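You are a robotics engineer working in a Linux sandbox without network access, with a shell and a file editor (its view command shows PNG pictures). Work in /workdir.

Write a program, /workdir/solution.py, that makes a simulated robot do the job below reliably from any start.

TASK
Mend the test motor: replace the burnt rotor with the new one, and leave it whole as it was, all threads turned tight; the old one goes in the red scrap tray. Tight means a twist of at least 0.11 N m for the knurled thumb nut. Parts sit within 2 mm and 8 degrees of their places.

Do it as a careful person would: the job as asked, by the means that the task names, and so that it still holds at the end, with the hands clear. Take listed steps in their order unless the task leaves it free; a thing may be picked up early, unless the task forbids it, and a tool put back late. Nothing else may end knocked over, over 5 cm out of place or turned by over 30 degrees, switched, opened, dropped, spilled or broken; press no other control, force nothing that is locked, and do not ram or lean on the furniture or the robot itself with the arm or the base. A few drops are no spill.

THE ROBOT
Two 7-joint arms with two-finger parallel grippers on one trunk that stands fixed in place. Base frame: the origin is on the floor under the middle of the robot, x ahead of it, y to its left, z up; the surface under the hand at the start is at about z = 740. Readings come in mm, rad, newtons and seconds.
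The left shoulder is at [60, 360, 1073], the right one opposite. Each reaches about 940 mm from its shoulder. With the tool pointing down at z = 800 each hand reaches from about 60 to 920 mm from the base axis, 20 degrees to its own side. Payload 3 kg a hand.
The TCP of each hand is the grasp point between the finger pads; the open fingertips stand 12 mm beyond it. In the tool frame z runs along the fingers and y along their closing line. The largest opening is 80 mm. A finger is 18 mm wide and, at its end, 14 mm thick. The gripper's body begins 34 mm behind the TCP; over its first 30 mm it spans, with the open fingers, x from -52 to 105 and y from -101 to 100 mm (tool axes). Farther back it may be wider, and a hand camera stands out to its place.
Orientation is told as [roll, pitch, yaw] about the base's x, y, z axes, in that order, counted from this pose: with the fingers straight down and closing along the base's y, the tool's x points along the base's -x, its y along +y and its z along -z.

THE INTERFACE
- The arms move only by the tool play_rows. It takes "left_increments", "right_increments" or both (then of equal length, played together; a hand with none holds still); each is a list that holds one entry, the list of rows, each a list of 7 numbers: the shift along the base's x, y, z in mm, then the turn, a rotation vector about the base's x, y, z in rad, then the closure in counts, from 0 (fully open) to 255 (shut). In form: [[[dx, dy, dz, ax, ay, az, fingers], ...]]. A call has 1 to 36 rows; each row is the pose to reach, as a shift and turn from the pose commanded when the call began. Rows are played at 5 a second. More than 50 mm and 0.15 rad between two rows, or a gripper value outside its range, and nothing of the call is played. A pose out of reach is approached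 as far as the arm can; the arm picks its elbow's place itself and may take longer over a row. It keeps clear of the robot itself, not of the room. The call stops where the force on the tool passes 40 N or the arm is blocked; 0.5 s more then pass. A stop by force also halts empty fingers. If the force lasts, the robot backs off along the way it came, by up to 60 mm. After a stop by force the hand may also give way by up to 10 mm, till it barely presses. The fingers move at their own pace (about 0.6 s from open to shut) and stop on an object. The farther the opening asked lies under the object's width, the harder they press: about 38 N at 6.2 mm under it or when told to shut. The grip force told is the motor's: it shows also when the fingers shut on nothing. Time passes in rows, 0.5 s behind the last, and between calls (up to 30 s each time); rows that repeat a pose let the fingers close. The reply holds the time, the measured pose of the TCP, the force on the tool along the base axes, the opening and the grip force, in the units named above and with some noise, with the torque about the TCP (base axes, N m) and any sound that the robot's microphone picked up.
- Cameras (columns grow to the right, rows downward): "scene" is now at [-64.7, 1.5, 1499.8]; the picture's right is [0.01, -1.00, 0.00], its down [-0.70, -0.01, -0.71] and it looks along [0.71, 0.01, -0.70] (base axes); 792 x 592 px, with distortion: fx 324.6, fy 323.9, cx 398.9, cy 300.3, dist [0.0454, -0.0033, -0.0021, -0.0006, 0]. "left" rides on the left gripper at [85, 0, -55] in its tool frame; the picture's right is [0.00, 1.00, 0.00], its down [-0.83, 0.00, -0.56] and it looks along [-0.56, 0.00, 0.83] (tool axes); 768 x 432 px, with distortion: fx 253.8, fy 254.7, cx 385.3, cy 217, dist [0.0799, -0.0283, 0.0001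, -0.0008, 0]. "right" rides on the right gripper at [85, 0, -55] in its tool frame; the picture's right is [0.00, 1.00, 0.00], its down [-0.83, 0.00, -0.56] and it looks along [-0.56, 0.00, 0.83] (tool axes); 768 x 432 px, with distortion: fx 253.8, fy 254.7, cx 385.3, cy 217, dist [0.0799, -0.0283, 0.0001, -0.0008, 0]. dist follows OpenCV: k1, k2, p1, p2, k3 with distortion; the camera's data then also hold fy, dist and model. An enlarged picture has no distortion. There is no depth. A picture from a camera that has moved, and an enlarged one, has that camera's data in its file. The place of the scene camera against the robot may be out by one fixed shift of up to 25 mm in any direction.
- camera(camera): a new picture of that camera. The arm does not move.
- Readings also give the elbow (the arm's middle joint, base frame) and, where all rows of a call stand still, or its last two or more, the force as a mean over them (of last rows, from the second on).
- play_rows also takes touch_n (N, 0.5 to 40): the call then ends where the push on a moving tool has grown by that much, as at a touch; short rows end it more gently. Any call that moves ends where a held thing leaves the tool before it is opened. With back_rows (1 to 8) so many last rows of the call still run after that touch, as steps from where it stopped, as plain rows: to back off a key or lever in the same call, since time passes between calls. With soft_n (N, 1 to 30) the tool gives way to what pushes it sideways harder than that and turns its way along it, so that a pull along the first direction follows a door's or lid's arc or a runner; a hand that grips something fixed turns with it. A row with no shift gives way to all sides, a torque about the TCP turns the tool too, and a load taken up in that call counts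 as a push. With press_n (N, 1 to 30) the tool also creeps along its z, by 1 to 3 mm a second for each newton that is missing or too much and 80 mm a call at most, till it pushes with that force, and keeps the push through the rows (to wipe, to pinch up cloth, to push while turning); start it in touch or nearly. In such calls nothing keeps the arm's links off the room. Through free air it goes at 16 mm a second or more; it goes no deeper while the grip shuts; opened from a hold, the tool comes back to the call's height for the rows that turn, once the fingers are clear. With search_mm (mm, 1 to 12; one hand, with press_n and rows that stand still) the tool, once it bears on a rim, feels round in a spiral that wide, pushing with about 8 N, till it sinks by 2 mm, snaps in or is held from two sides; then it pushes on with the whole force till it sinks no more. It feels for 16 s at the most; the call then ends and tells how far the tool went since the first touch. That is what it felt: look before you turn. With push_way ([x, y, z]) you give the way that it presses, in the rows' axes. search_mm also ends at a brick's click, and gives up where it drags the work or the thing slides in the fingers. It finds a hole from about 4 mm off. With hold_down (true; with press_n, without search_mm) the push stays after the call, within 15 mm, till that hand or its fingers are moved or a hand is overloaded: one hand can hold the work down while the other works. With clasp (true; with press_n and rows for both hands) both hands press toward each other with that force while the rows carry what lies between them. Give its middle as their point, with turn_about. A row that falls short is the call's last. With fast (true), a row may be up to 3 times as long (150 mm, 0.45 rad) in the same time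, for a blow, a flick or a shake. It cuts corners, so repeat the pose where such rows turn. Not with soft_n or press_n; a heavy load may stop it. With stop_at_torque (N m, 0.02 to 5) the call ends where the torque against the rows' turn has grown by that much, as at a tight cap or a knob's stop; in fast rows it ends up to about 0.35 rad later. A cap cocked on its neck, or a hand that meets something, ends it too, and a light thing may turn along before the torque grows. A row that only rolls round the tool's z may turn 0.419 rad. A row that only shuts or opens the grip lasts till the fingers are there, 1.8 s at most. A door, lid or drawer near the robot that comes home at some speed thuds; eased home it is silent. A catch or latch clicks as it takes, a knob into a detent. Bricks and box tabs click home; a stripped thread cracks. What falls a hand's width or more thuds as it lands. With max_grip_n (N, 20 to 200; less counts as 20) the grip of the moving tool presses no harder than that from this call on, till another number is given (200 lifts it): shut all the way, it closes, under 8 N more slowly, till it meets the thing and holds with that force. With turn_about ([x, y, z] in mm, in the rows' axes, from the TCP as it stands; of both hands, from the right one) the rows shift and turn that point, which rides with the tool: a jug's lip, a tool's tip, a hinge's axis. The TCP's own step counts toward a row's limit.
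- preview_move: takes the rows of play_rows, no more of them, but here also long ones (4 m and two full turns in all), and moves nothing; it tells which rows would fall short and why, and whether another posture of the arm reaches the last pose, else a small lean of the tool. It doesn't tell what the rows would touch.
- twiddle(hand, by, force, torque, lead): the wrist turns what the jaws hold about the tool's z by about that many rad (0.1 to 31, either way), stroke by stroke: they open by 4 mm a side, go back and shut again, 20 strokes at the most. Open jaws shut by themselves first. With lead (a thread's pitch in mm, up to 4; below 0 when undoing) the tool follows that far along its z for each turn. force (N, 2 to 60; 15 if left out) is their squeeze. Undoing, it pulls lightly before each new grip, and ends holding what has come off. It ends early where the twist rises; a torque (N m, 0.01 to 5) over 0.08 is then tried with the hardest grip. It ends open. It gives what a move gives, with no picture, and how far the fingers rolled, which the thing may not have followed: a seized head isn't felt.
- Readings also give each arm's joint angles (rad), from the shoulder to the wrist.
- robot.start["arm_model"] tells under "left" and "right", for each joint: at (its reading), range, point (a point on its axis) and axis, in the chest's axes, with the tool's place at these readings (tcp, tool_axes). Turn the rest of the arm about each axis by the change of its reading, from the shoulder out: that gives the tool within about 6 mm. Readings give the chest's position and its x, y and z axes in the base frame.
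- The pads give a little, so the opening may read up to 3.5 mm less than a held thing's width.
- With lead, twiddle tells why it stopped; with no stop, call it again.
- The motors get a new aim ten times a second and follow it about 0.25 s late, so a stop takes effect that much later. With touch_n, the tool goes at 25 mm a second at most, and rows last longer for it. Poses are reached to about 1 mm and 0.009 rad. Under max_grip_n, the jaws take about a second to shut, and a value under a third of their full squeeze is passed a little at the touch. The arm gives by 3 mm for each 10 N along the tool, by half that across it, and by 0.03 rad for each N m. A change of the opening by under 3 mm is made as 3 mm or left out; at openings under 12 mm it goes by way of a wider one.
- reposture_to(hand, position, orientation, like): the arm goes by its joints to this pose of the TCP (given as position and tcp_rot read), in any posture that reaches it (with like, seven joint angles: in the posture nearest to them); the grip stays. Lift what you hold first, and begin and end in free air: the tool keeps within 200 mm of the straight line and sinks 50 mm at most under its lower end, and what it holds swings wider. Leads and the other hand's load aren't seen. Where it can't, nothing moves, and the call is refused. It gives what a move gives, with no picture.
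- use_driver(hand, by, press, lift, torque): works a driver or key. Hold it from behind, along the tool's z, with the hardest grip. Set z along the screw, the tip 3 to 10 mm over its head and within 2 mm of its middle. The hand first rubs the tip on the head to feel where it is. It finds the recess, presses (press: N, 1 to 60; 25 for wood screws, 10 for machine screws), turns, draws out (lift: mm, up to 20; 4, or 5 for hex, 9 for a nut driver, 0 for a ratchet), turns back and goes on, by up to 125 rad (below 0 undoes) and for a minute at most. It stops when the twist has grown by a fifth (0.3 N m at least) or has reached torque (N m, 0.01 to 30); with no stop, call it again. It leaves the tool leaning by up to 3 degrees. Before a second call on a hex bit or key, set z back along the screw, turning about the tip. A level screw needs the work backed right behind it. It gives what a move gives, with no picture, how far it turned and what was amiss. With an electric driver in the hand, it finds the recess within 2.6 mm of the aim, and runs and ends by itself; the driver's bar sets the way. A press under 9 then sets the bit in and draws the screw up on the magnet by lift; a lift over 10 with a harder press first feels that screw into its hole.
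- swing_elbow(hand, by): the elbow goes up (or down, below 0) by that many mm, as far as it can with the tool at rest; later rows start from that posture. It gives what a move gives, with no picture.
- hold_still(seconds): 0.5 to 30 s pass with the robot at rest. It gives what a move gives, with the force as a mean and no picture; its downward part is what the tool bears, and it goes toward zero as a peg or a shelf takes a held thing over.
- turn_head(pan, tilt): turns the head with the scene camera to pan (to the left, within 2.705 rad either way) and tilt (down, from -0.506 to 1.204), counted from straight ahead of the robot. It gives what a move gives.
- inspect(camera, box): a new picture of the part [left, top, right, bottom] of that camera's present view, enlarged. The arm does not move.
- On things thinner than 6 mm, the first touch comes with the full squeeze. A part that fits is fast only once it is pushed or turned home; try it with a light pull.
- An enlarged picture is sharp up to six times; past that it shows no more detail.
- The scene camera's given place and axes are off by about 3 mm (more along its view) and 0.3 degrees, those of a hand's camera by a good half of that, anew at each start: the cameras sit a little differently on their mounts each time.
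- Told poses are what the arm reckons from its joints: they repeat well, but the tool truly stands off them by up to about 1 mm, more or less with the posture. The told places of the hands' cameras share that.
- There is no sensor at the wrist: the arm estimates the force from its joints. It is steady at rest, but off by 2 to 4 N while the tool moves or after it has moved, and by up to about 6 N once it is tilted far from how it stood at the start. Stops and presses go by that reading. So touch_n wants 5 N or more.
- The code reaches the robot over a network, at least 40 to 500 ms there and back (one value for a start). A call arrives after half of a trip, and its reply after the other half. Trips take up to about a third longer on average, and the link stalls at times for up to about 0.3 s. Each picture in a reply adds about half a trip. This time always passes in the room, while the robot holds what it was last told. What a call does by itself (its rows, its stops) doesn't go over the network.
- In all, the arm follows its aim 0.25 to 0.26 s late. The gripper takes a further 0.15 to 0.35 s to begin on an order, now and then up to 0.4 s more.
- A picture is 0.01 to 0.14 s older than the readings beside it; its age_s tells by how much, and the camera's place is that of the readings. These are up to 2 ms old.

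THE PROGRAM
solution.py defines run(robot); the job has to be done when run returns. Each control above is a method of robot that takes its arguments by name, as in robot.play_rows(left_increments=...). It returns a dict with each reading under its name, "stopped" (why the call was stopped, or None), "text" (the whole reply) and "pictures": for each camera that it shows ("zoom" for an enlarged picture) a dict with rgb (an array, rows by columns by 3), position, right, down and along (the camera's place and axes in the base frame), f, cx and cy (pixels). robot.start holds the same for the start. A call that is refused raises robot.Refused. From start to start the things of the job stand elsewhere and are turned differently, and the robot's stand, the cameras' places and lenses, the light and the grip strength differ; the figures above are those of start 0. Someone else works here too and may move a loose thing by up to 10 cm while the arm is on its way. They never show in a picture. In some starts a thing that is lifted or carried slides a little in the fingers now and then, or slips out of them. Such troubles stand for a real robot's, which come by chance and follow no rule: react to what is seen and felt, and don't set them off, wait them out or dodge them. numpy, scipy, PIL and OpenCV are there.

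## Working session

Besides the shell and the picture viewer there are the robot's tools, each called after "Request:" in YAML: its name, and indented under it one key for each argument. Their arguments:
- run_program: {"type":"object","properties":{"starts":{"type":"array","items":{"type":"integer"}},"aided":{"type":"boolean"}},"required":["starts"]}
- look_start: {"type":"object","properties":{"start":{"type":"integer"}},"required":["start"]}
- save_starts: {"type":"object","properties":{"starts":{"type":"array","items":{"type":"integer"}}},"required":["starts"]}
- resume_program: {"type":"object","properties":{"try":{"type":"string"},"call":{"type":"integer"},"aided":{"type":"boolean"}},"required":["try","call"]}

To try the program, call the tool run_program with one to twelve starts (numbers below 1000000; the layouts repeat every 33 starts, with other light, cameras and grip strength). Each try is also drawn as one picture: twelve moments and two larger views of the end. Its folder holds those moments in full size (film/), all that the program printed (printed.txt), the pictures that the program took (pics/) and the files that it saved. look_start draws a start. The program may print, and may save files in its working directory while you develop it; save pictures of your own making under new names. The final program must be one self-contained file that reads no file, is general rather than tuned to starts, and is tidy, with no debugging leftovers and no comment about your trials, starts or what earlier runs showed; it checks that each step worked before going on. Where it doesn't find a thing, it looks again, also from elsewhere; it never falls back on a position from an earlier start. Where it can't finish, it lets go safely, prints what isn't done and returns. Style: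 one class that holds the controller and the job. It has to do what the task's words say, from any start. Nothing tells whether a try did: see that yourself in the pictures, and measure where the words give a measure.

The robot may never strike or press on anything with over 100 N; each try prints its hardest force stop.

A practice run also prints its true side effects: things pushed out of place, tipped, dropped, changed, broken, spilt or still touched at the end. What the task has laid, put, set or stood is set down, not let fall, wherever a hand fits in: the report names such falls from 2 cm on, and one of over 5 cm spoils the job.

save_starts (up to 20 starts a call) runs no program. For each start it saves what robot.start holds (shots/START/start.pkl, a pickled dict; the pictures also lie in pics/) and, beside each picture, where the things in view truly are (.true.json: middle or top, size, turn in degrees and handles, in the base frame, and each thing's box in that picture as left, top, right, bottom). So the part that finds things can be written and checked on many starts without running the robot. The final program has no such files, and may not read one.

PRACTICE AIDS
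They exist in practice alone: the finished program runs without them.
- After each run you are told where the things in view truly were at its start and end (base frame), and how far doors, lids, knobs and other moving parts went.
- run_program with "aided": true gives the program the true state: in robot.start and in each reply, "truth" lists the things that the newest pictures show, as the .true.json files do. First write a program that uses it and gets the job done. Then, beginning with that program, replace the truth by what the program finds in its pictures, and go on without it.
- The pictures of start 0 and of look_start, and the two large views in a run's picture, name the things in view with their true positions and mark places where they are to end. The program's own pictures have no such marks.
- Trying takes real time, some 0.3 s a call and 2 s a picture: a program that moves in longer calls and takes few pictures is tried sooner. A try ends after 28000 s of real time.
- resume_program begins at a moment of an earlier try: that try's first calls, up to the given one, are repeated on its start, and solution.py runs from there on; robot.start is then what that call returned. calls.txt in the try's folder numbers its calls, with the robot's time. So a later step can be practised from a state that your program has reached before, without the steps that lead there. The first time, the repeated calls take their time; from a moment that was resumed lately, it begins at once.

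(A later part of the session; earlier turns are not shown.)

View /workdir/pics/m1.png

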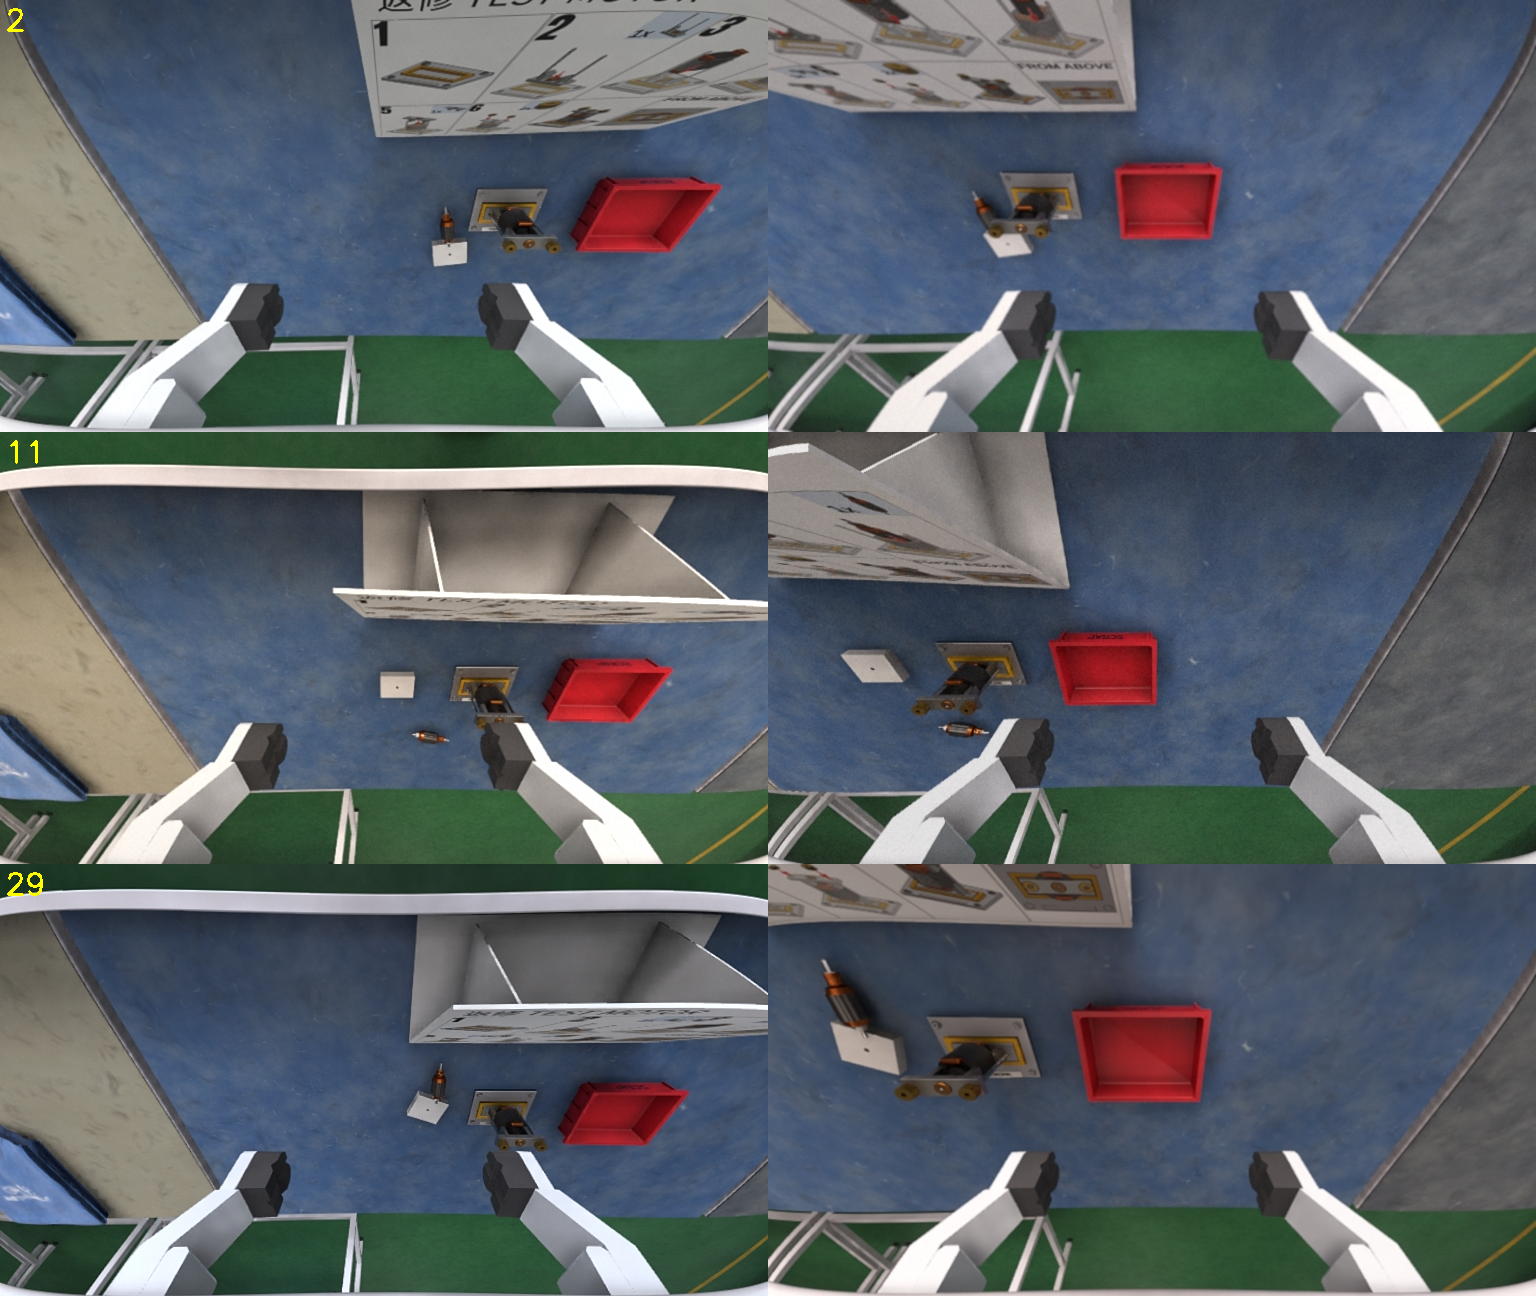

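View /workdir/pics/m2.png

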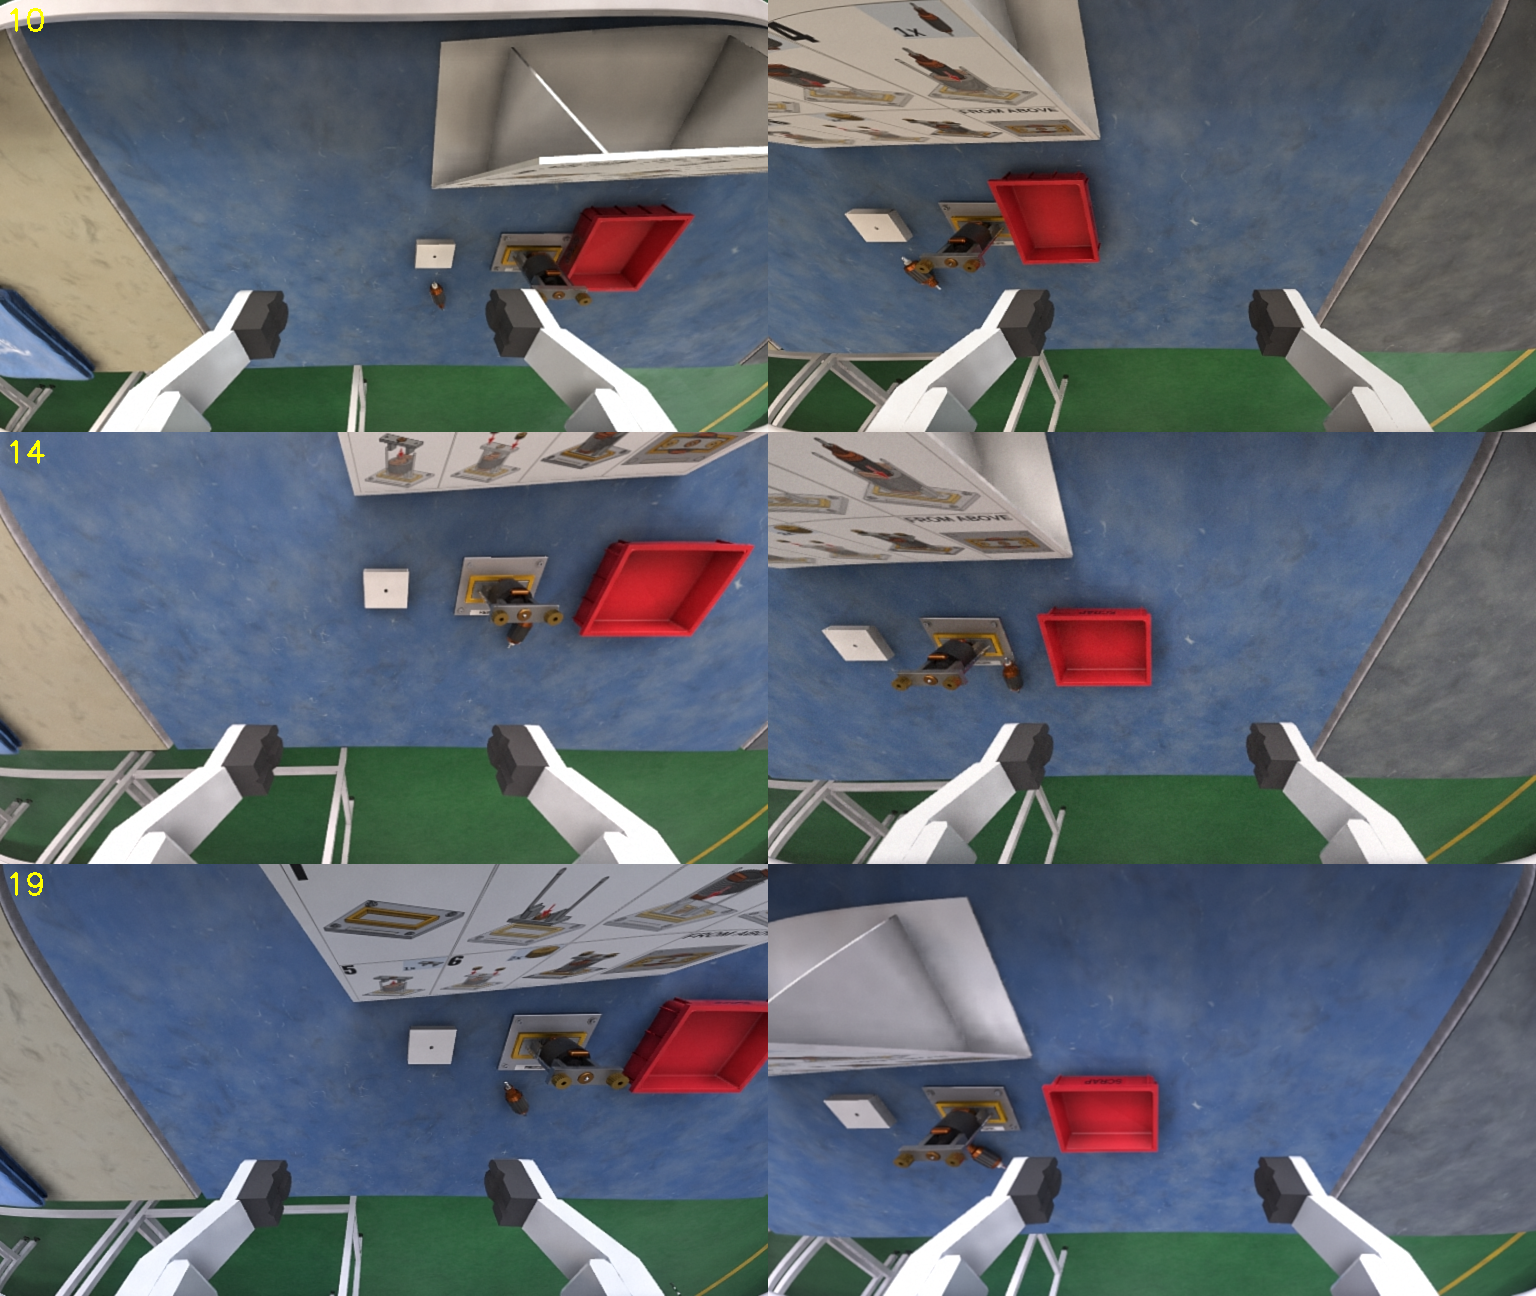

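```bash
mkdir -p /workdir/dev; cd /workdir/dev; cat > xlib.py <<'E'
import numpy as np, cv2, pickle
from scipy.spatial.transform import Rotation as Rot
R0=np.diag([-1.,1,-1])
def Rz(a): return Rot.from_euler('z',a).as_matrix()
def Ry(a): return Rot.from_euler('y',a).as_matrix()
def Rx(a): return Rot.from_euler('x',a).as_matrix()
def down(yaw=0,pitch=0,roll=0): return Rz(np.radians(yaw))@Ry(np.radians(pitch))@Rx(np.radians(roll))@R0
class X:
    def __init__(s,robot):
        s.r=robot; s.last=robot.start; s.g={'left':0,'right':0}; s.n=0
        for h in s.g:
            w=s.last[h+'_gripper_width']
            if s.last[h+'_gripper_force']>5: s.g[h]=255
            else: s.g[h]=s.counts(w)
        s.cmd={h:s.pose(h) for h in s.g}
    def counts(s,w): return float(np.clip((80-w)/80*255,0,255))
    def pose(s,h):
        return np.array(s.last[h+'_position'],float), Rot.from_euler('xyz',s.last[h+'_tcp_rot']).as_matrix()@R0
    def show(s,h,tag=''):
        l=s.last
        print(tag,'t',l['t'],h,l[h+'_position'],l[h+'_tcp_rot'],'F',l[h+'_wrist_force'],'T',l[h+'_wrist_torque'],'w',l[h+'_gripper_width'],l[h+'_gripper_force'],'stop',l['stopped'])
        ex=[x for x in l['text'].split('\n') if not x.startswith(('left_','right_','t:','chest','head'))]
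        if ex: print('   >>',ex)
    def call(s,name,**k):
        s.last=getattr(s.r,name)(**k); return s.last
    def sync(s,h): s.cmd[h]=s.pose(h)
    def move(s,h,p=None,R=None,w=None,step=40,astep=0.13,hold=0,tag='',**k):
        p0,Ra=s.cmd[h]
        p=p0 if p is None else np.array(p,float); R=Ra if R is None else R
        if w is not None: s.g[h]=s.counts(w)
        d=p-p0; rv=Rot.from_matrix(R@Ra.T).as_rotvec()
        n=max(1,int(np.ceil(max(np.linalg.norm(d)/step,np.linalg.norm(rv)/astep))))
        fr=list(np.arange(1,n+1)/n)+[1.0]*hold; f0=0
        while fr:
            ch,fr=fr[:36],fr[36:]
            rows=[[*map(float,d*(f-f0)),*map(float,rv*(f-f0)),s.g[h]] for f in ch]
            f0=ch[-1]
            s.call('play_rows',**{h+'_increments':[rows]},**k)
            if s.last['stopped']: break
        if s.last['stopped'] or 'press_n' in k or 'soft_n' in k: s.sync(h)
        else: s.cmd[h]=(p,R)
        s.show(h,tag); return s.last
    def rel(s,h,d,**k): return s.move(h,s.cmd[h][0]+np.array(d,float),**k)
    def pic(s,cam,name,box=None):
        if box is None: p=s.call('camera',camera=cam)['pictures'][cam]
        else: p=s.call('inspect',camera=cam,box=[float(b) for b in box])['pictures']['zoom']
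        cv2.imwrite(name+'.png',p['rgb'][:,:,::-1])
        pickle.dump(s.last,open(name+'.pkl','wb'))
        return p
    def cam_pose(s,h):
        p,R=s.pose(h)
        return p+R@np.array([85,0,-55.]), R@np.array([[0,1,0],[-.8266,0,-.5627],[-.5627,0,.8266]]).T
    def zoom(s,h,name,P,size):
        c,A=s.cam_pose(h); q=A.T@(np.array(P,float)-c); k=s.r.start['pictures'][h] if h in s.r.start.get('pictures',{}) else dict(f=254,cx=384,cy=216)
        u=k['cx']+k['f']*q[0]/q[2]; v=k['cy']+k['f']*q[1]/q[2]; r=k['f']*size/2/q[2]
        return s.pic(h,name,[max(0,u-r),max(0,v-r),min(768,u+r),min(432,v+r)])
    def look(s,h,P,dist,yaw=0,pitch=0,**k):
        R=down(yaw,pitch); al=R@np.array([-.5627,0,.8266])
        c=np.array(P,float)-al*dist
        return s.move(h,c-R@np.array([85,0,-55.]),R,**k)
E
cat > mk.sh <<'E'
#!/bin/bash
cat /workdir/dev/xlib.py "$1" > /workdir/solution.py
E
chmod +x mk.sh
cat > e1.py <<'E'
def run(robot):
    x=X(robot); h='right'
    print(robot.start.keys())
    M=np.array([720,-120,830.])
    x.move(h,[720,-200,1080])
    x.move(h,[720,-120,1000])
    x.pic(h,'a0')
    x.zoom(h,'a1',[720,-120,800],160)
    x.move(h,[740,-120,900])
    x.pic(h,'a2')
    x.zoom(h,'a3',[720,-120,830],110)
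    x.move(h,[740,-120,1000])
    x.move(h,[760,-120,1000],down(100))
    x.move(h,[720,-190,900],down(100))
    x.pic(h,'a4')
    x.zoom(h,'a5',[720,-120,810],130)
    x.move(h,[760,-120,1000],down(100))
    x.move(h,[760,-120,1000],down(160))
    x.move(h,[760,-120,950],down(160,-25))
    x.pic(h,'a6')
    x.zoom(h,'a7',[720,-120,810],130)
    x.zoom(h,'a8',[520,-120,870],400)
E
./mk.sh e1.py
```

```text
(no output)
```

Request:
run_program:
  starts: [0]
  aided: true

```text
start 0: the program crashed; ended at 3 s after 3 calls; force stops 0; side effects: none; picture: runs/004_start0/film.png
truly, at the start (base frame, mm): motor frame middle [720.0, -120.0, 798.0], turned 90.0 degrees; field stator middle [720.0, -120.0, 793.0], turned 90.0 degrees; new rotor middle [621.0, -62.0, 754.0], turned 28.0 degrees; bearing bridge middle [720.0, -120.0, 827.0], turned 90.0 degrees; knurled thumb nut middle [720.0, -153.0, 848.0], turned 90.0 degrees; knurled thumb nut middle [720.0, -87.0, 848.0], turned 90.0 degrees; burnt rotor middle [720.0, -120.0, 798.0], turned 90.0 degrees; red scrap tray top [720.0, 105.0, 743.0], turned 90.0 degrees; rotor holder middle [720.0, -300.0, 748.0], turned 90.0 degrees; leaflet middle [474.0, -123.0, 873.0], turned 91.0 degrees; red scrap tray middle [720.0, 105.0, 760.0], turned 90.0 degrees
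truly, at the end (base frame, mm): motor frame middle [720.0, -120.0, 798.0], turned 90.0 degrees; field stator middle [720.0, -120.0, 793.0], turned 90.0 degrees; new rotor middle [621.0, -62.0, 754.0], turned 28.0 degrees; bearing bridge middle [720.0, -120.0, 827.0], turned 90.0 degrees; knurled thumb nut middle [720.0, -153.0, 848.0], turned 90.0 degrees; knurled thumb nut middle [720.0, -87.0, 848.0], turned 90.0 degrees; burnt rotor middle [720.0, -120.0, 798.0], turned 90.0 degrees; red scrap tray top [720.0, 105.0, 743.0], turned 90.0 degrees; leaflet middle [474.0, -123.0, 873.0], turned 91.0 degrees; rotor holder middle [720.0, -300.0, 748.0], turned 90.0 degrees; red scrap tray middle [720.0, 105.0, 760.0], turned 90.0 degrees
dict_keys(['stopped', 'text', 't', 'left_position', 'left_tcp_rot', 'left_wrist_force', 'left_wrist_torque', 'left_gripper_width', 'left_gripper_force', 'left_joint angles', 'left_elbow', 'right_position', 'right_tcp_rot', 'right_wrist_force', 'right_wrist_torque', 'right_gripper_width', 'right_gripper_force', 'right_joint angles', 'right_elbow', 'chest position', 'chest axes', 'head pan, tilt', 'truth', 'pictures', 'arm_model'])
 t 1.4 right [719.8, -199.8, 1080.3] [-0.002, 0.0, -0.003] F [0.5, 0.1, 1.5] T [-0.09, -0.06, 0.08] w 80.0 0.0 stop None
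   >> ["right joints allow a turn about the tool's z of: [1.92, -4.014]"]
 t 2.7 right [720.0, -120.1, 1000.9] [-0.002, -0.002, -0.003] F [1.0, -0.3, 0.0] T [0.03, 0.16, -0.02] w 80.0 0.1 stop None
   >> ["right joints allow a turn about the tool's z of: [1.745, -4.363]"]
Traceback (most recent call last):
  File "solution.py", line 68, in run
    x.zoom(h,'a1',[720,-120,800],160)
    ~~~~~~^^^^^^^^^^^^^^^^^^^^^^^^^^^
  File "solution.py", line 54, in zoom
    c,A=s.cam_pose(h); q=A.T@(np.array(P,float)-c); k=s.r.start['pictures'][h] if h in s.r.start.get('pictures',{}) else dict(f=254,cx=384,cy=216)
        ~~~~~~~~~~^^^
  File "solution.py", line 51, in cam_pose
    p,R=s.pose(h)
        ~~~~~~^^^
  File "solution.py", line 18, in pose
    return np.array(s.last[h+'_position'],float), Rot.from_euler('xyz',s.last[h+'_tcp_rot']).as_matrix()@R0
                    ~~~~~~^^^^^^^^^^^^^^^
KeyError: 'right_position'
```

```bash
cd /workdir/dev; python3 - <<'E'
s=open('xlib.py').read()
s=s.replace("""        if box is None: p=s.call('camera',camera=cam)['pictures'][cam]
        else: p=s.call('inspect',camera=cam,box=[float(b) for b in box])['pictures']['zoom']
""","""        if box is None: r=s.r.camera(camera=cam); p=r['pictures'][cam]
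        else: r=s.r.inspect(camera=cam,box=[float(b) for b in box]); p=r['pictures']['zoom']
""").replace("pickle.dump(s.last,","pickle.dump(dict(pic=p,last={k:v for k,v in s.last.items() if k!='pictures'},truth=r.get('truth'),text=r['text']),").replace("if not x.startswith(('left_','right_','t:','chest','head'))","if not x.startswith(('left_','right_','t:','chest','head')) and 'joints allow' not in x")
open('xlib.py','w').write(s)
E
./mk.sh e1.py; ls -R ../runs/004_start0; cat ../runs/004_start0/calls.txt
```

```text
../runs/004_start0:
a0.pkl
a0.png
calls.txt
film
film.png
pics
printed.txt
solution.py

../runs/004_start0/film:
00_0s.png
01_0s.png
02_0s.png
03_0s.png
04_0s.png
05_0s.png
06_3s.png
07_3s.png
08_3s.png
09_3s.png
10_3s.png
11_3s.png

../runs/004_start0/pics:
000_left.json
000_left.png
000_right.json
000_right.png
000_scene.json
000_scene.png
003_right.json
003_right.png
1 1.4 s play_rows
2 2.7 s play_rows
3 2.8 s camera
```

Request:
run_program:
  starts: [0]
  aided: true

```text
start 0: the program ran to its end; ended at 18 s after 18 calls; force stops 0; side effects: none; picture: runs/005_start0/film.png
truly, at the start (base frame, mm): motor frame middle [720.0, -120.0, 798.0], turned 90.0 degrees; field stator middle [720.0, -120.0, 793.0], turned 90.0 degrees; new rotor middle [621.0, -62.0, 754.0], turned 28.0 degrees; bearing bridge middle [720.0, -120.0, 827.0], turned 90.0 degrees; knurled thumb nut middle [720.0, -153.0, 848.0], turned 90.0 degrees; knurled thumb nut middle [720.0, -87.0, 848.0], turned 90.0 degrees; burnt rotor middle [720.0, -120.0, 798.0], turned 90.0 degrees; red scrap tray top [720.0, 105.0, 743.0], turned 90.0 degrees; rotor holder middle [720.0, -300.0, 748.0], turned 90.0 degrees; leaflet middle [474.0, -123.0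, 873.0], turned 91.0 degrees; red scrap tray middle [720.0, 105.0, 760.0], turned 90.0 degrees
truly, at the end (base frame, mm): motor frame middle [720.0, -120.0, 798.0], turned 90.0 degrees; field stator middle [720.0, -120.0, 793.0], turned 90.0 degrees; new rotor middle [621.0, -62.0, 754.0], turned 28.0 degrees; bearing bridge middle [720.0, -120.0, 827.0], turned 90.0 degrees; knurled thumb nut middle [720.0, -153.0, 848.0], turned 90.0 degrees; knurled thumb nut middle [720.0, -87.0, 848.0], turned 90.0 degrees; burnt rotor middle [720.0, -120.0, 798.0], turned 90.0 degrees; red scrap tray top [720.0, 105.0, 743.0], turned 90.0 degrees; rotor holder middle [720.0, -300.0, 748.0], turned 90.0 degrees; leaflet middle [474.0, -123.0, 873.0], turned 91.0 degrees; red scrap tray middle [720.0, 105.0, 760.0], turned 90.0 degrees
dict_keys(['stopped', 'text', 't', 'left_position', 'left_tcp_rot', 'left_wrist_force', 'left_wrist_torque', 'left_gripper_width', 'left_gripper_force', 'left_joint angles', 'left_elbow', 'right_position', 'right_tcp_rot', 'right_wrist_force', 'right_wrist_torque', 'right_gripper_width', 'right_gripper_force', 'right_joint angles', 'right_elbow', 'chest position', 'chest axes', 'head pan, tilt', 'truth', 'pictures', 'arm_model'])
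 t 1.4 right [720.1, -199.5, 1080.2] [-0.002, 0.002, -0.003] F [0.5, 0.0, 1.2] T [-0.07, -0.09, 0.06] w 80.0 0.0 stop None
 t 2.7 right [720.2, -119.9, 1000.6] [-0.002, -0.002, -0.003] F [1.0, -0.2, -0.1] T [0.03, 0.18, 0.01] w 80.0 0.1 stop None
 t 4.5 right [740.0, -120.4, 899.5] [0.0, 0.0, -0.002] F [-0.1, 0.4, 0.0] T [-0.08, 0.01, 0.01] w 80.0 0.1 stop None
 t 6.2 right [739.9, -119.8, 1000.3] [0.001, -0.002, -0.003] F [0.7, 0.2, 0.8] T [0.08, 0.02, 0.03] w 80.0 0.1 stop None
 t 9.8 right [759.8, -119.9, 999.7] [0.0, 0.004, 1.747] F [0.2, 0.8, 0.1] T [-0.15, -0.02, 0.14] w 80.0 0.0 stop None
 t 11.4 right [719.8, -190.1, 900.1] [0.0, 0.004, 1.745] F [0.7, 0.4, 0.8] T [0.02, 0.15, 0.09] w 80.0 0.0 stop None
 t 13.3 right [759.3, -119.8, 999.1] [0.002, 0.004, 1.745] F [1.2, 0.2, 0.1] T [0.01, 0.07, 0.13] w 80.0 0.1 stop None
 t 15.9 right [760.1, -120.0, 1000.0] [-0.002, 0.0, 2.792] F [-0.1, 1.0, 0.4] T [0.03, -0.1, 0.24] w 80.0 0.1 stop None
 t 17.6 right [759.3, -119.2, 960.3] [-0.002, -0.349, 2.796] F [1.8, 0.2, 1.1] T [0.05, 0.19, 0.18] w 80.0 0.0 stop None
   >> ['right hand out of reach, approached as far as the arm can: row 4 (row 4: the arm is stretched; short by 10.0 mm and 0.087 rad)']
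```

```bash
cd /workdir/dev; cat > cat.py <<'E'
import sys,cv2,numpy as np
# cat.py out height cols files...
out=sys.argv[1]; H=int(sys.argv[2]); cols=int(sys.argv[3])
ims=[]
for f in sys.argv[4:]:
    im=cv2.imread(f); im=cv2.resize(im,(int(im.shape[1]*H/im.shape[0]),H),interpolation=cv2.INTER_AREA if im.shape[0]>H else cv2.INTER_CUBIC)
    cv2.putText(im,f.split('/')[-1][:-4],(4,16),0,0.5,(0,255,255),1); ims.append(im)
rows=[np.hstack(ims[i:i+cols]) for i in range(0,len(ims),cols)]
W=max(r.shape[1] for r in rows)
cv2.imwrite(out,np.vstack([np.pad(r,((0,0),(0,W-r.shape[1]),(0,0))) for r in rows]))
E
cd ../runs/005_start0; python3 -c "
import cv2,glob
for f in sorted(glob.glob('a*.png')): print(f,cv2.imread(f).shape)"; cat pics/*zoom*.json | head -c 600; python3 ../../dev/cat.py /workdir/pics/v.png 700 2 a1.png a3.png a5.png a7.png
```

```text
a0.png (432, 768, 3)
a1.png (435, 768, 3)
a2.png (432, 768, 3)
a3.png (435, 768, 3)
a4.png (432, 768, 3)
a5.png (435, 768, 3)
a6.png (432, 768, 3)
a7.png (435, 768, 3)
a8.png (435, 768, 3)
{"position": [634.7, -119.7, 1055.2], "right": [0.0016, 1.0, 0.0004], "down": [0.8267, -0.0016, 0.5627], "along": [0.5627, -0.0005, -0.8267], "f": 722.2, "cx": 382.9, "cy": 418.5, "age_s": 0.055}{"position": [654.5, -120.4, 955.0], "right": [0.0017, 1.0, 0.0005], "down": [0.8266, -0.0017, 0.5627], "along": [0.5627, -0.0006, -0.8266], "f": 561.6, "cx": 382.3, "cy": 280.9, "age_s": 0.029}{"position": [734.1, -273.4, 955.7], "right": [-0.9847, -0.1744, -0.0004], "down": [-0.1446, 0.8159, 0.56], "along": [-0.0973, 0.5514, -0.8285], "f": 706.2, "cx": 424.9, "cy": 64.2, "age_s": 0.023}{"position": [
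```

View /workdir/pics/v.png

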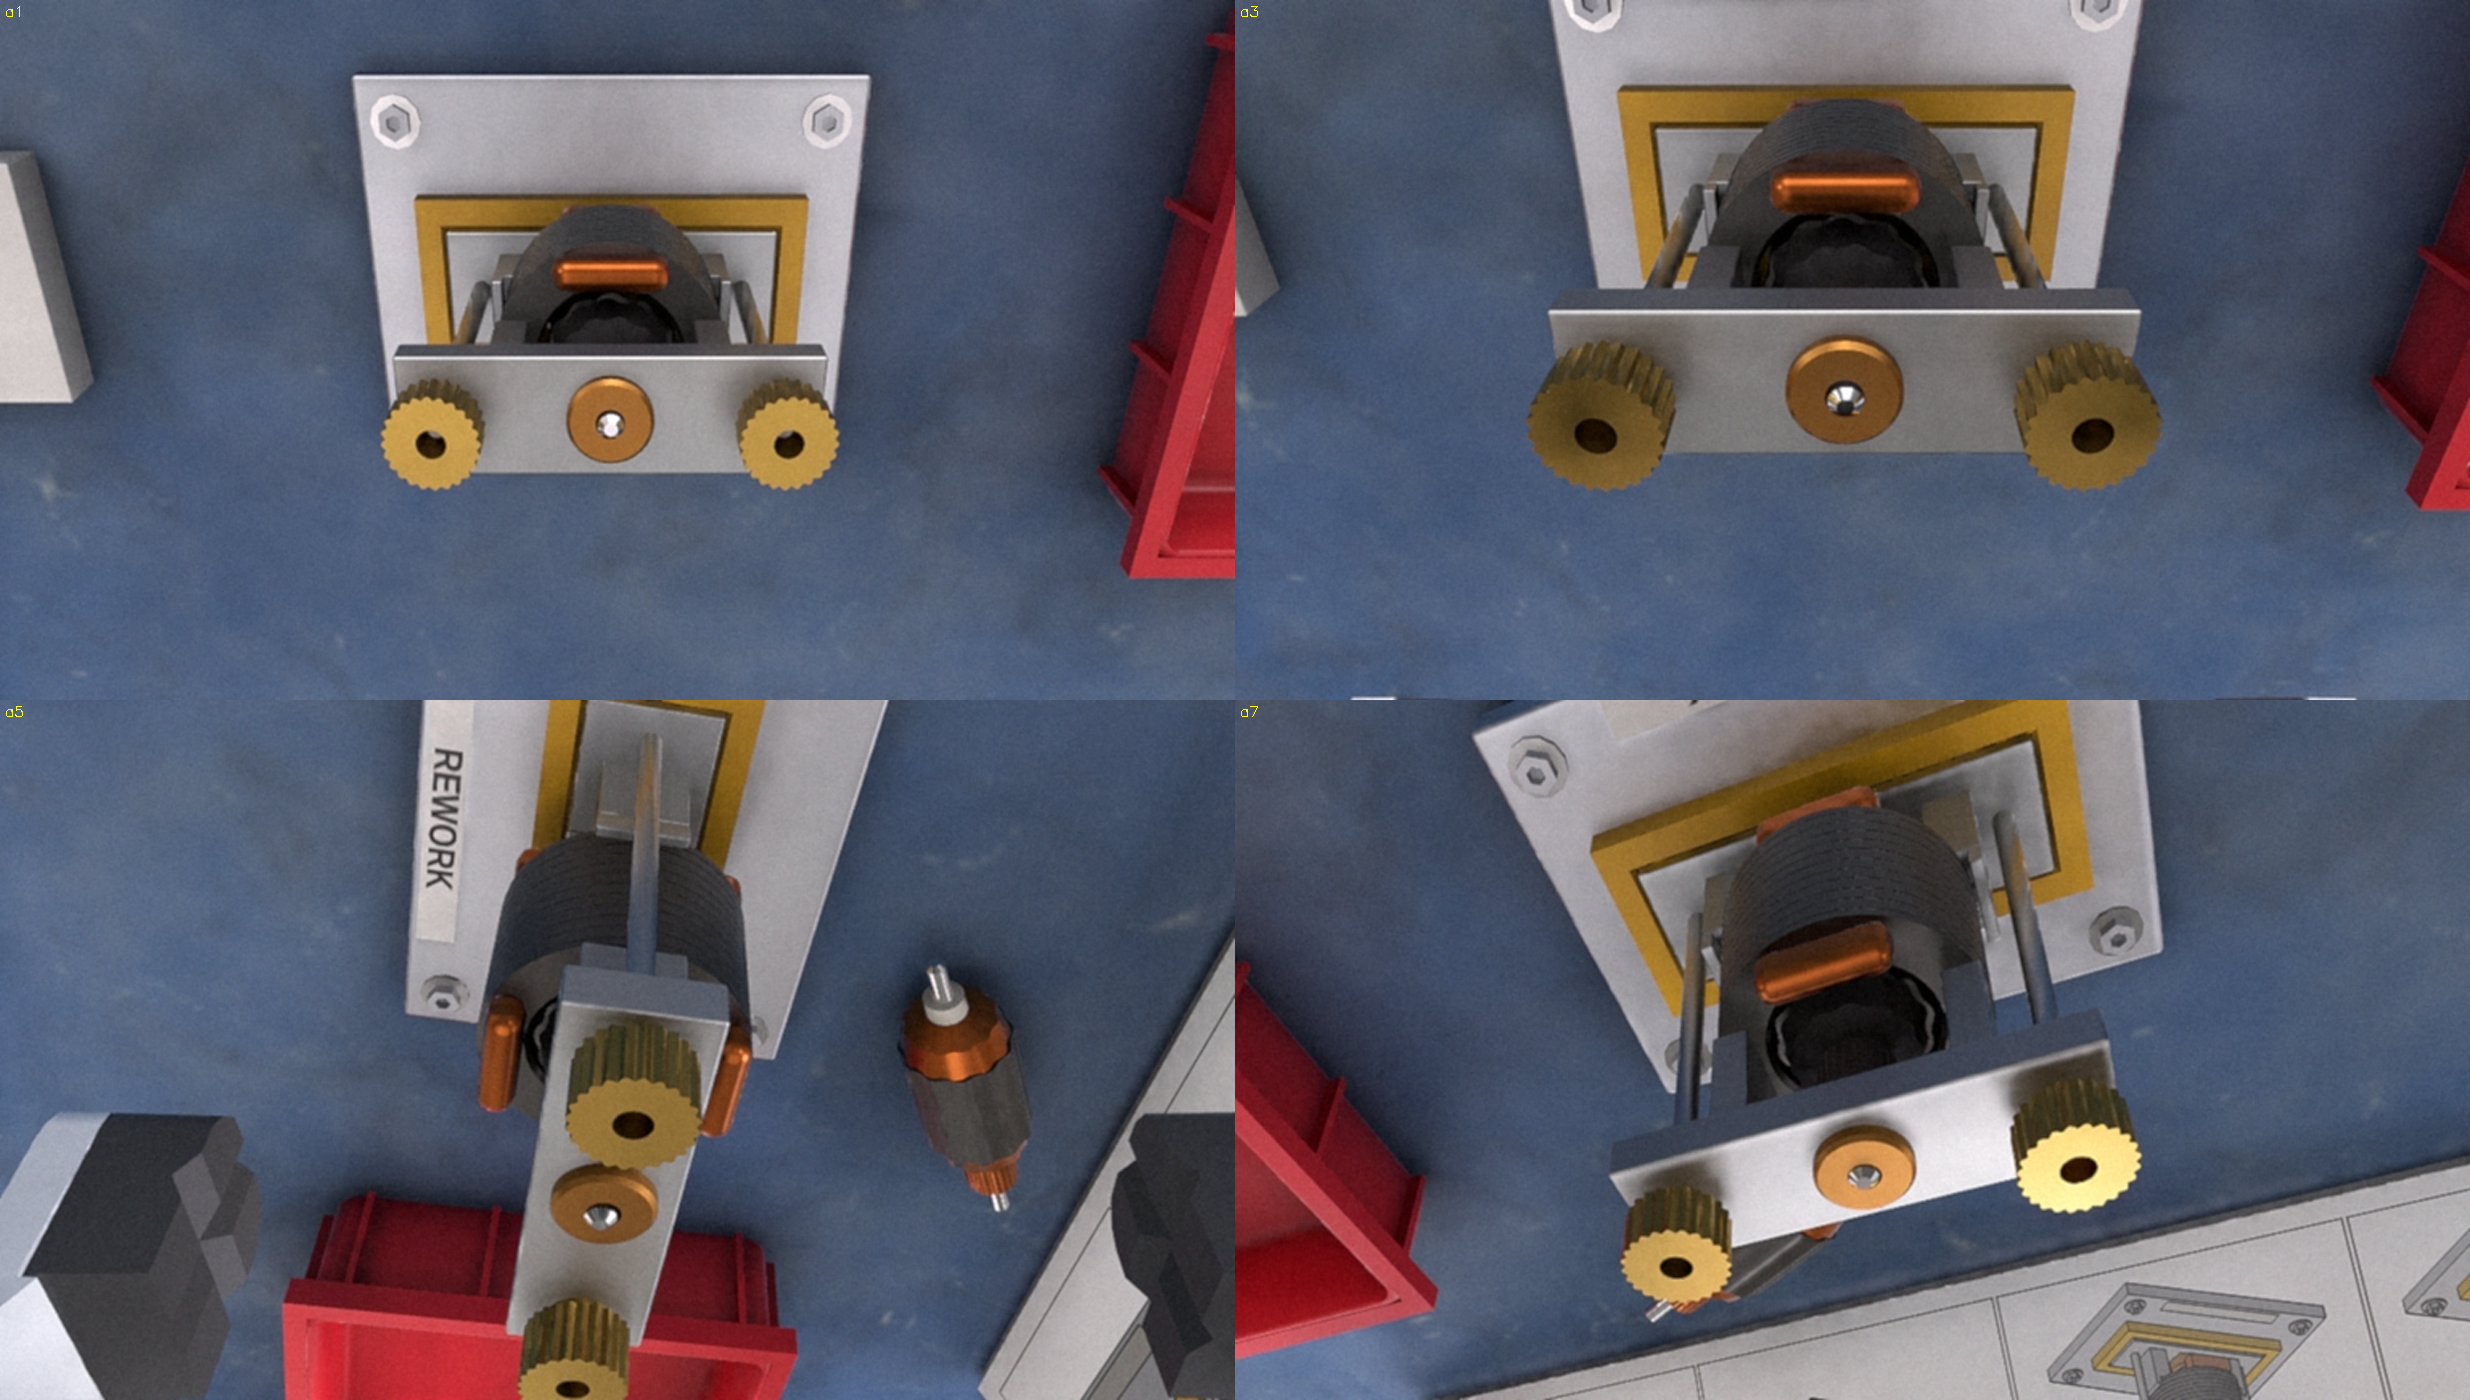

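View /workdir/runs/005_start0/a8.png

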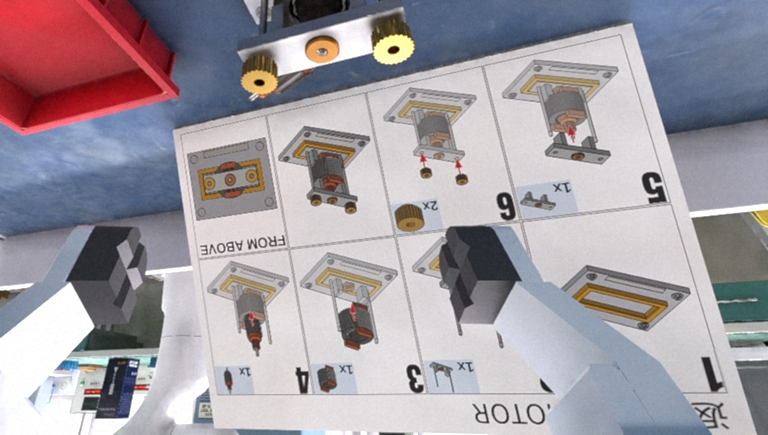

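```bash
cd /workdir/dev; cat > e2.py <<'E'
def run(robot):
    x=X(robot); h='right'
    x.move(h,[720,-200,1080])
    x.move(h,[760,-120,1000],down(160))
    x.move(h,[730,-110,1000],down(180,-20))
    x.pic(h,'b0')
    for i,(yy,zz,xx) in enumerate([(-270,900,545),(-170,900,545),(-70,900,545),(30,900,545),(-270,790,565),(-170,790,565),(-70,790,565),(30,790,565)]):
        x.zoom(h,'p%d'%i,[xx,yy,zz],130)
    x.move(h,[730,-130,1000],down(180,0))
    x.move(h,[720,-200,1000],down(90,0))
    # side views from the right
    x.move(h,[720,-260,900],down(90,-20))
    x.move(h,[720,-260,830],down(90,-30))
    x.pic(h,'b1')
    x.zoom(h,'b2',[720,-120,800],130)
    x.move(h,[720,-260,950],down(90,0))
    x.move(h,[700,-100,1000],down(90,0))
    x.look(h,[621,-62,754],260,yaw=118,pitch=15)
    x.pic(h,'b3')
    x.zoom(h,'b4',[621,-62,754],70)
E
./mk.sh e2.py
```

```text
(no output)
```

Request:
run_program:
  starts: [0]

```text
start 0: the program ran to its end; ended at 23 s after 23 calls; force stops 0; side effects: none; picture: runs/006_start0/film.png
truly, at the start (base frame, mm): motor frame middle [720.0, -120.0, 798.0], turned 90.0 degrees; field stator middle [720.0, -120.0, 793.0], turned 90.0 degrees; new rotor middle [621.0, -62.0, 754.0], turned 28.0 degrees; bearing bridge middle [720.0, -120.0, 827.0], turned 90.0 degrees; knurled thumb nut middle [720.0, -153.0, 848.0], turned 90.0 degrees; knurled thumb nut middle [720.0, -87.0, 848.0], turned 90.0 degrees; burnt rotor middle [720.0, -120.0, 798.0], turned 90.0 degrees; red scrap tray top [720.0, 105.0, 743.0], turned 90.0 degrees; rotor holder middle [720.0, -300.0, 748.0], turned 90.0 degrees; leaflet middle [474.0, -123.0, 873.0], turned 91.0 degrees; red scrap tray middle [720.0, 105.0, 760.0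], turned 90.0 degrees
truly, at the end (base frame, mm): motor frame middle [720.0, -120.0, 798.0], turned 90.0 degrees; field stator middle [720.0, -120.0, 793.0], turned 90.0 degrees; new rotor middle [621.0, -62.0, 754.0], turned 28.0 degrees; bearing bridge middle [720.0, -120.0, 827.0], turned 90.0 degrees; knurled thumb nut middle [720.0, -153.0, 848.0], turned 90.0 degrees; knurled thumb nut middle [720.0, -87.0, 848.0], turned 90.0 degrees; burnt rotor middle [720.0, -120.0, 798.0], turned 90.0 degrees; red scrap tray top [720.0, 105.0, 743.0], turned 90.0 degrees; leaflet middle [474.0, -123.0, 873.0], turned 91.0 degrees; red scrap tray middle [720.0, 105.0, 760.0], turned 90.0 degrees; rotor holder middle [720.0, -300.0, 748.0], turned 90.0 degrees
 t 1.4 right [720.1, -199.5, 1080.2] [-0.002, 0.002, -0.003] F [0.5, 0.0, 1.2] T [-0.07, -0.09, 0.06] w 80.0 0.0 stop None
 t 6.5 right [759.8, -120.0, 999.6] [0.003, -0.003, 2.798] F [0.4, 0.4, 1.2] T [-0.09, 0.08, 0.23] w 80.0 0.1 stop None
 t 8.1 right [730.3, -109.7, 999.9] [-0.003, -0.349, -3.14] F [0.3, 1.2, -0.1] T [0.09, 0.05, 0.24] w 80.0 0.0 stop None
 t 11.5 right [730.3, -130.0, 999.4] [0.005, -0.002, -3.14] F [0.4, 0.7, 0.3] T [-0.03, 0.15, 0.02] w 80.0 0.1 stop None
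 t 14.7 right [719.7, -200.3, 999.9] [0.0, 0.002, 1.571] F [0.1, 1.0, -0.1] T [-0.03, 0.02, -0.1] w 80.0 0.0 stop None
 t 16.1 right [720.1, -260.3, 900.3] [-0.003, -0.351, 1.576] F [0.1, 0.2, -0.7] T [-0.09, 0.08, 0.1] w 80.0 0.0 stop None
 t 17.3 right [720.1, -259.9, 830.4] [-0.002, -0.527, 1.572] F [1.3, 0.0, -0.4] T [0.06, 0.16, 0.39] w 80.0 0.1 stop None
 t 19.4 right [720.2, -260.6, 950.0] [-0.003, -0.004, 1.566] F [1.2, 0.9, -0.1] T [-0.03, 0.23, 0.24] w 80.0 0.1 stop None
 t 21.1 right [700.0, -100.2, 1000.6] [-0.003, -0.002, 1.566] F [0.0, 0.0, 0.5] T [-0.03, -0.08, -0.15] w 80.0 0.0 stop None
 t 22.8 right [629.6, -78.4, 924.3] [0.001, 0.263, 2.065] F [0.2, 0.8, -0.3] T [0.27, 0.04, 0.03] w 80.0 0.1 stop None
```

```bash
cd /workdir/runs/006_start0; python3 - <<'E'
import cv2
for i in range(8):
    im=cv2.imread(f'p{i}.png')[::-1,::-1][:,130:640]; cv2.imwrite(f'q{i}.png',im)
E
python3 ../../dev/cat.py /workdir/pics/v.png 380 4 q?.png;  python3 ../../dev/cat.py /workdir/pics/w.png 432 2 b1.png b2.png b3.png b4.png
```

```text
(no output)
```

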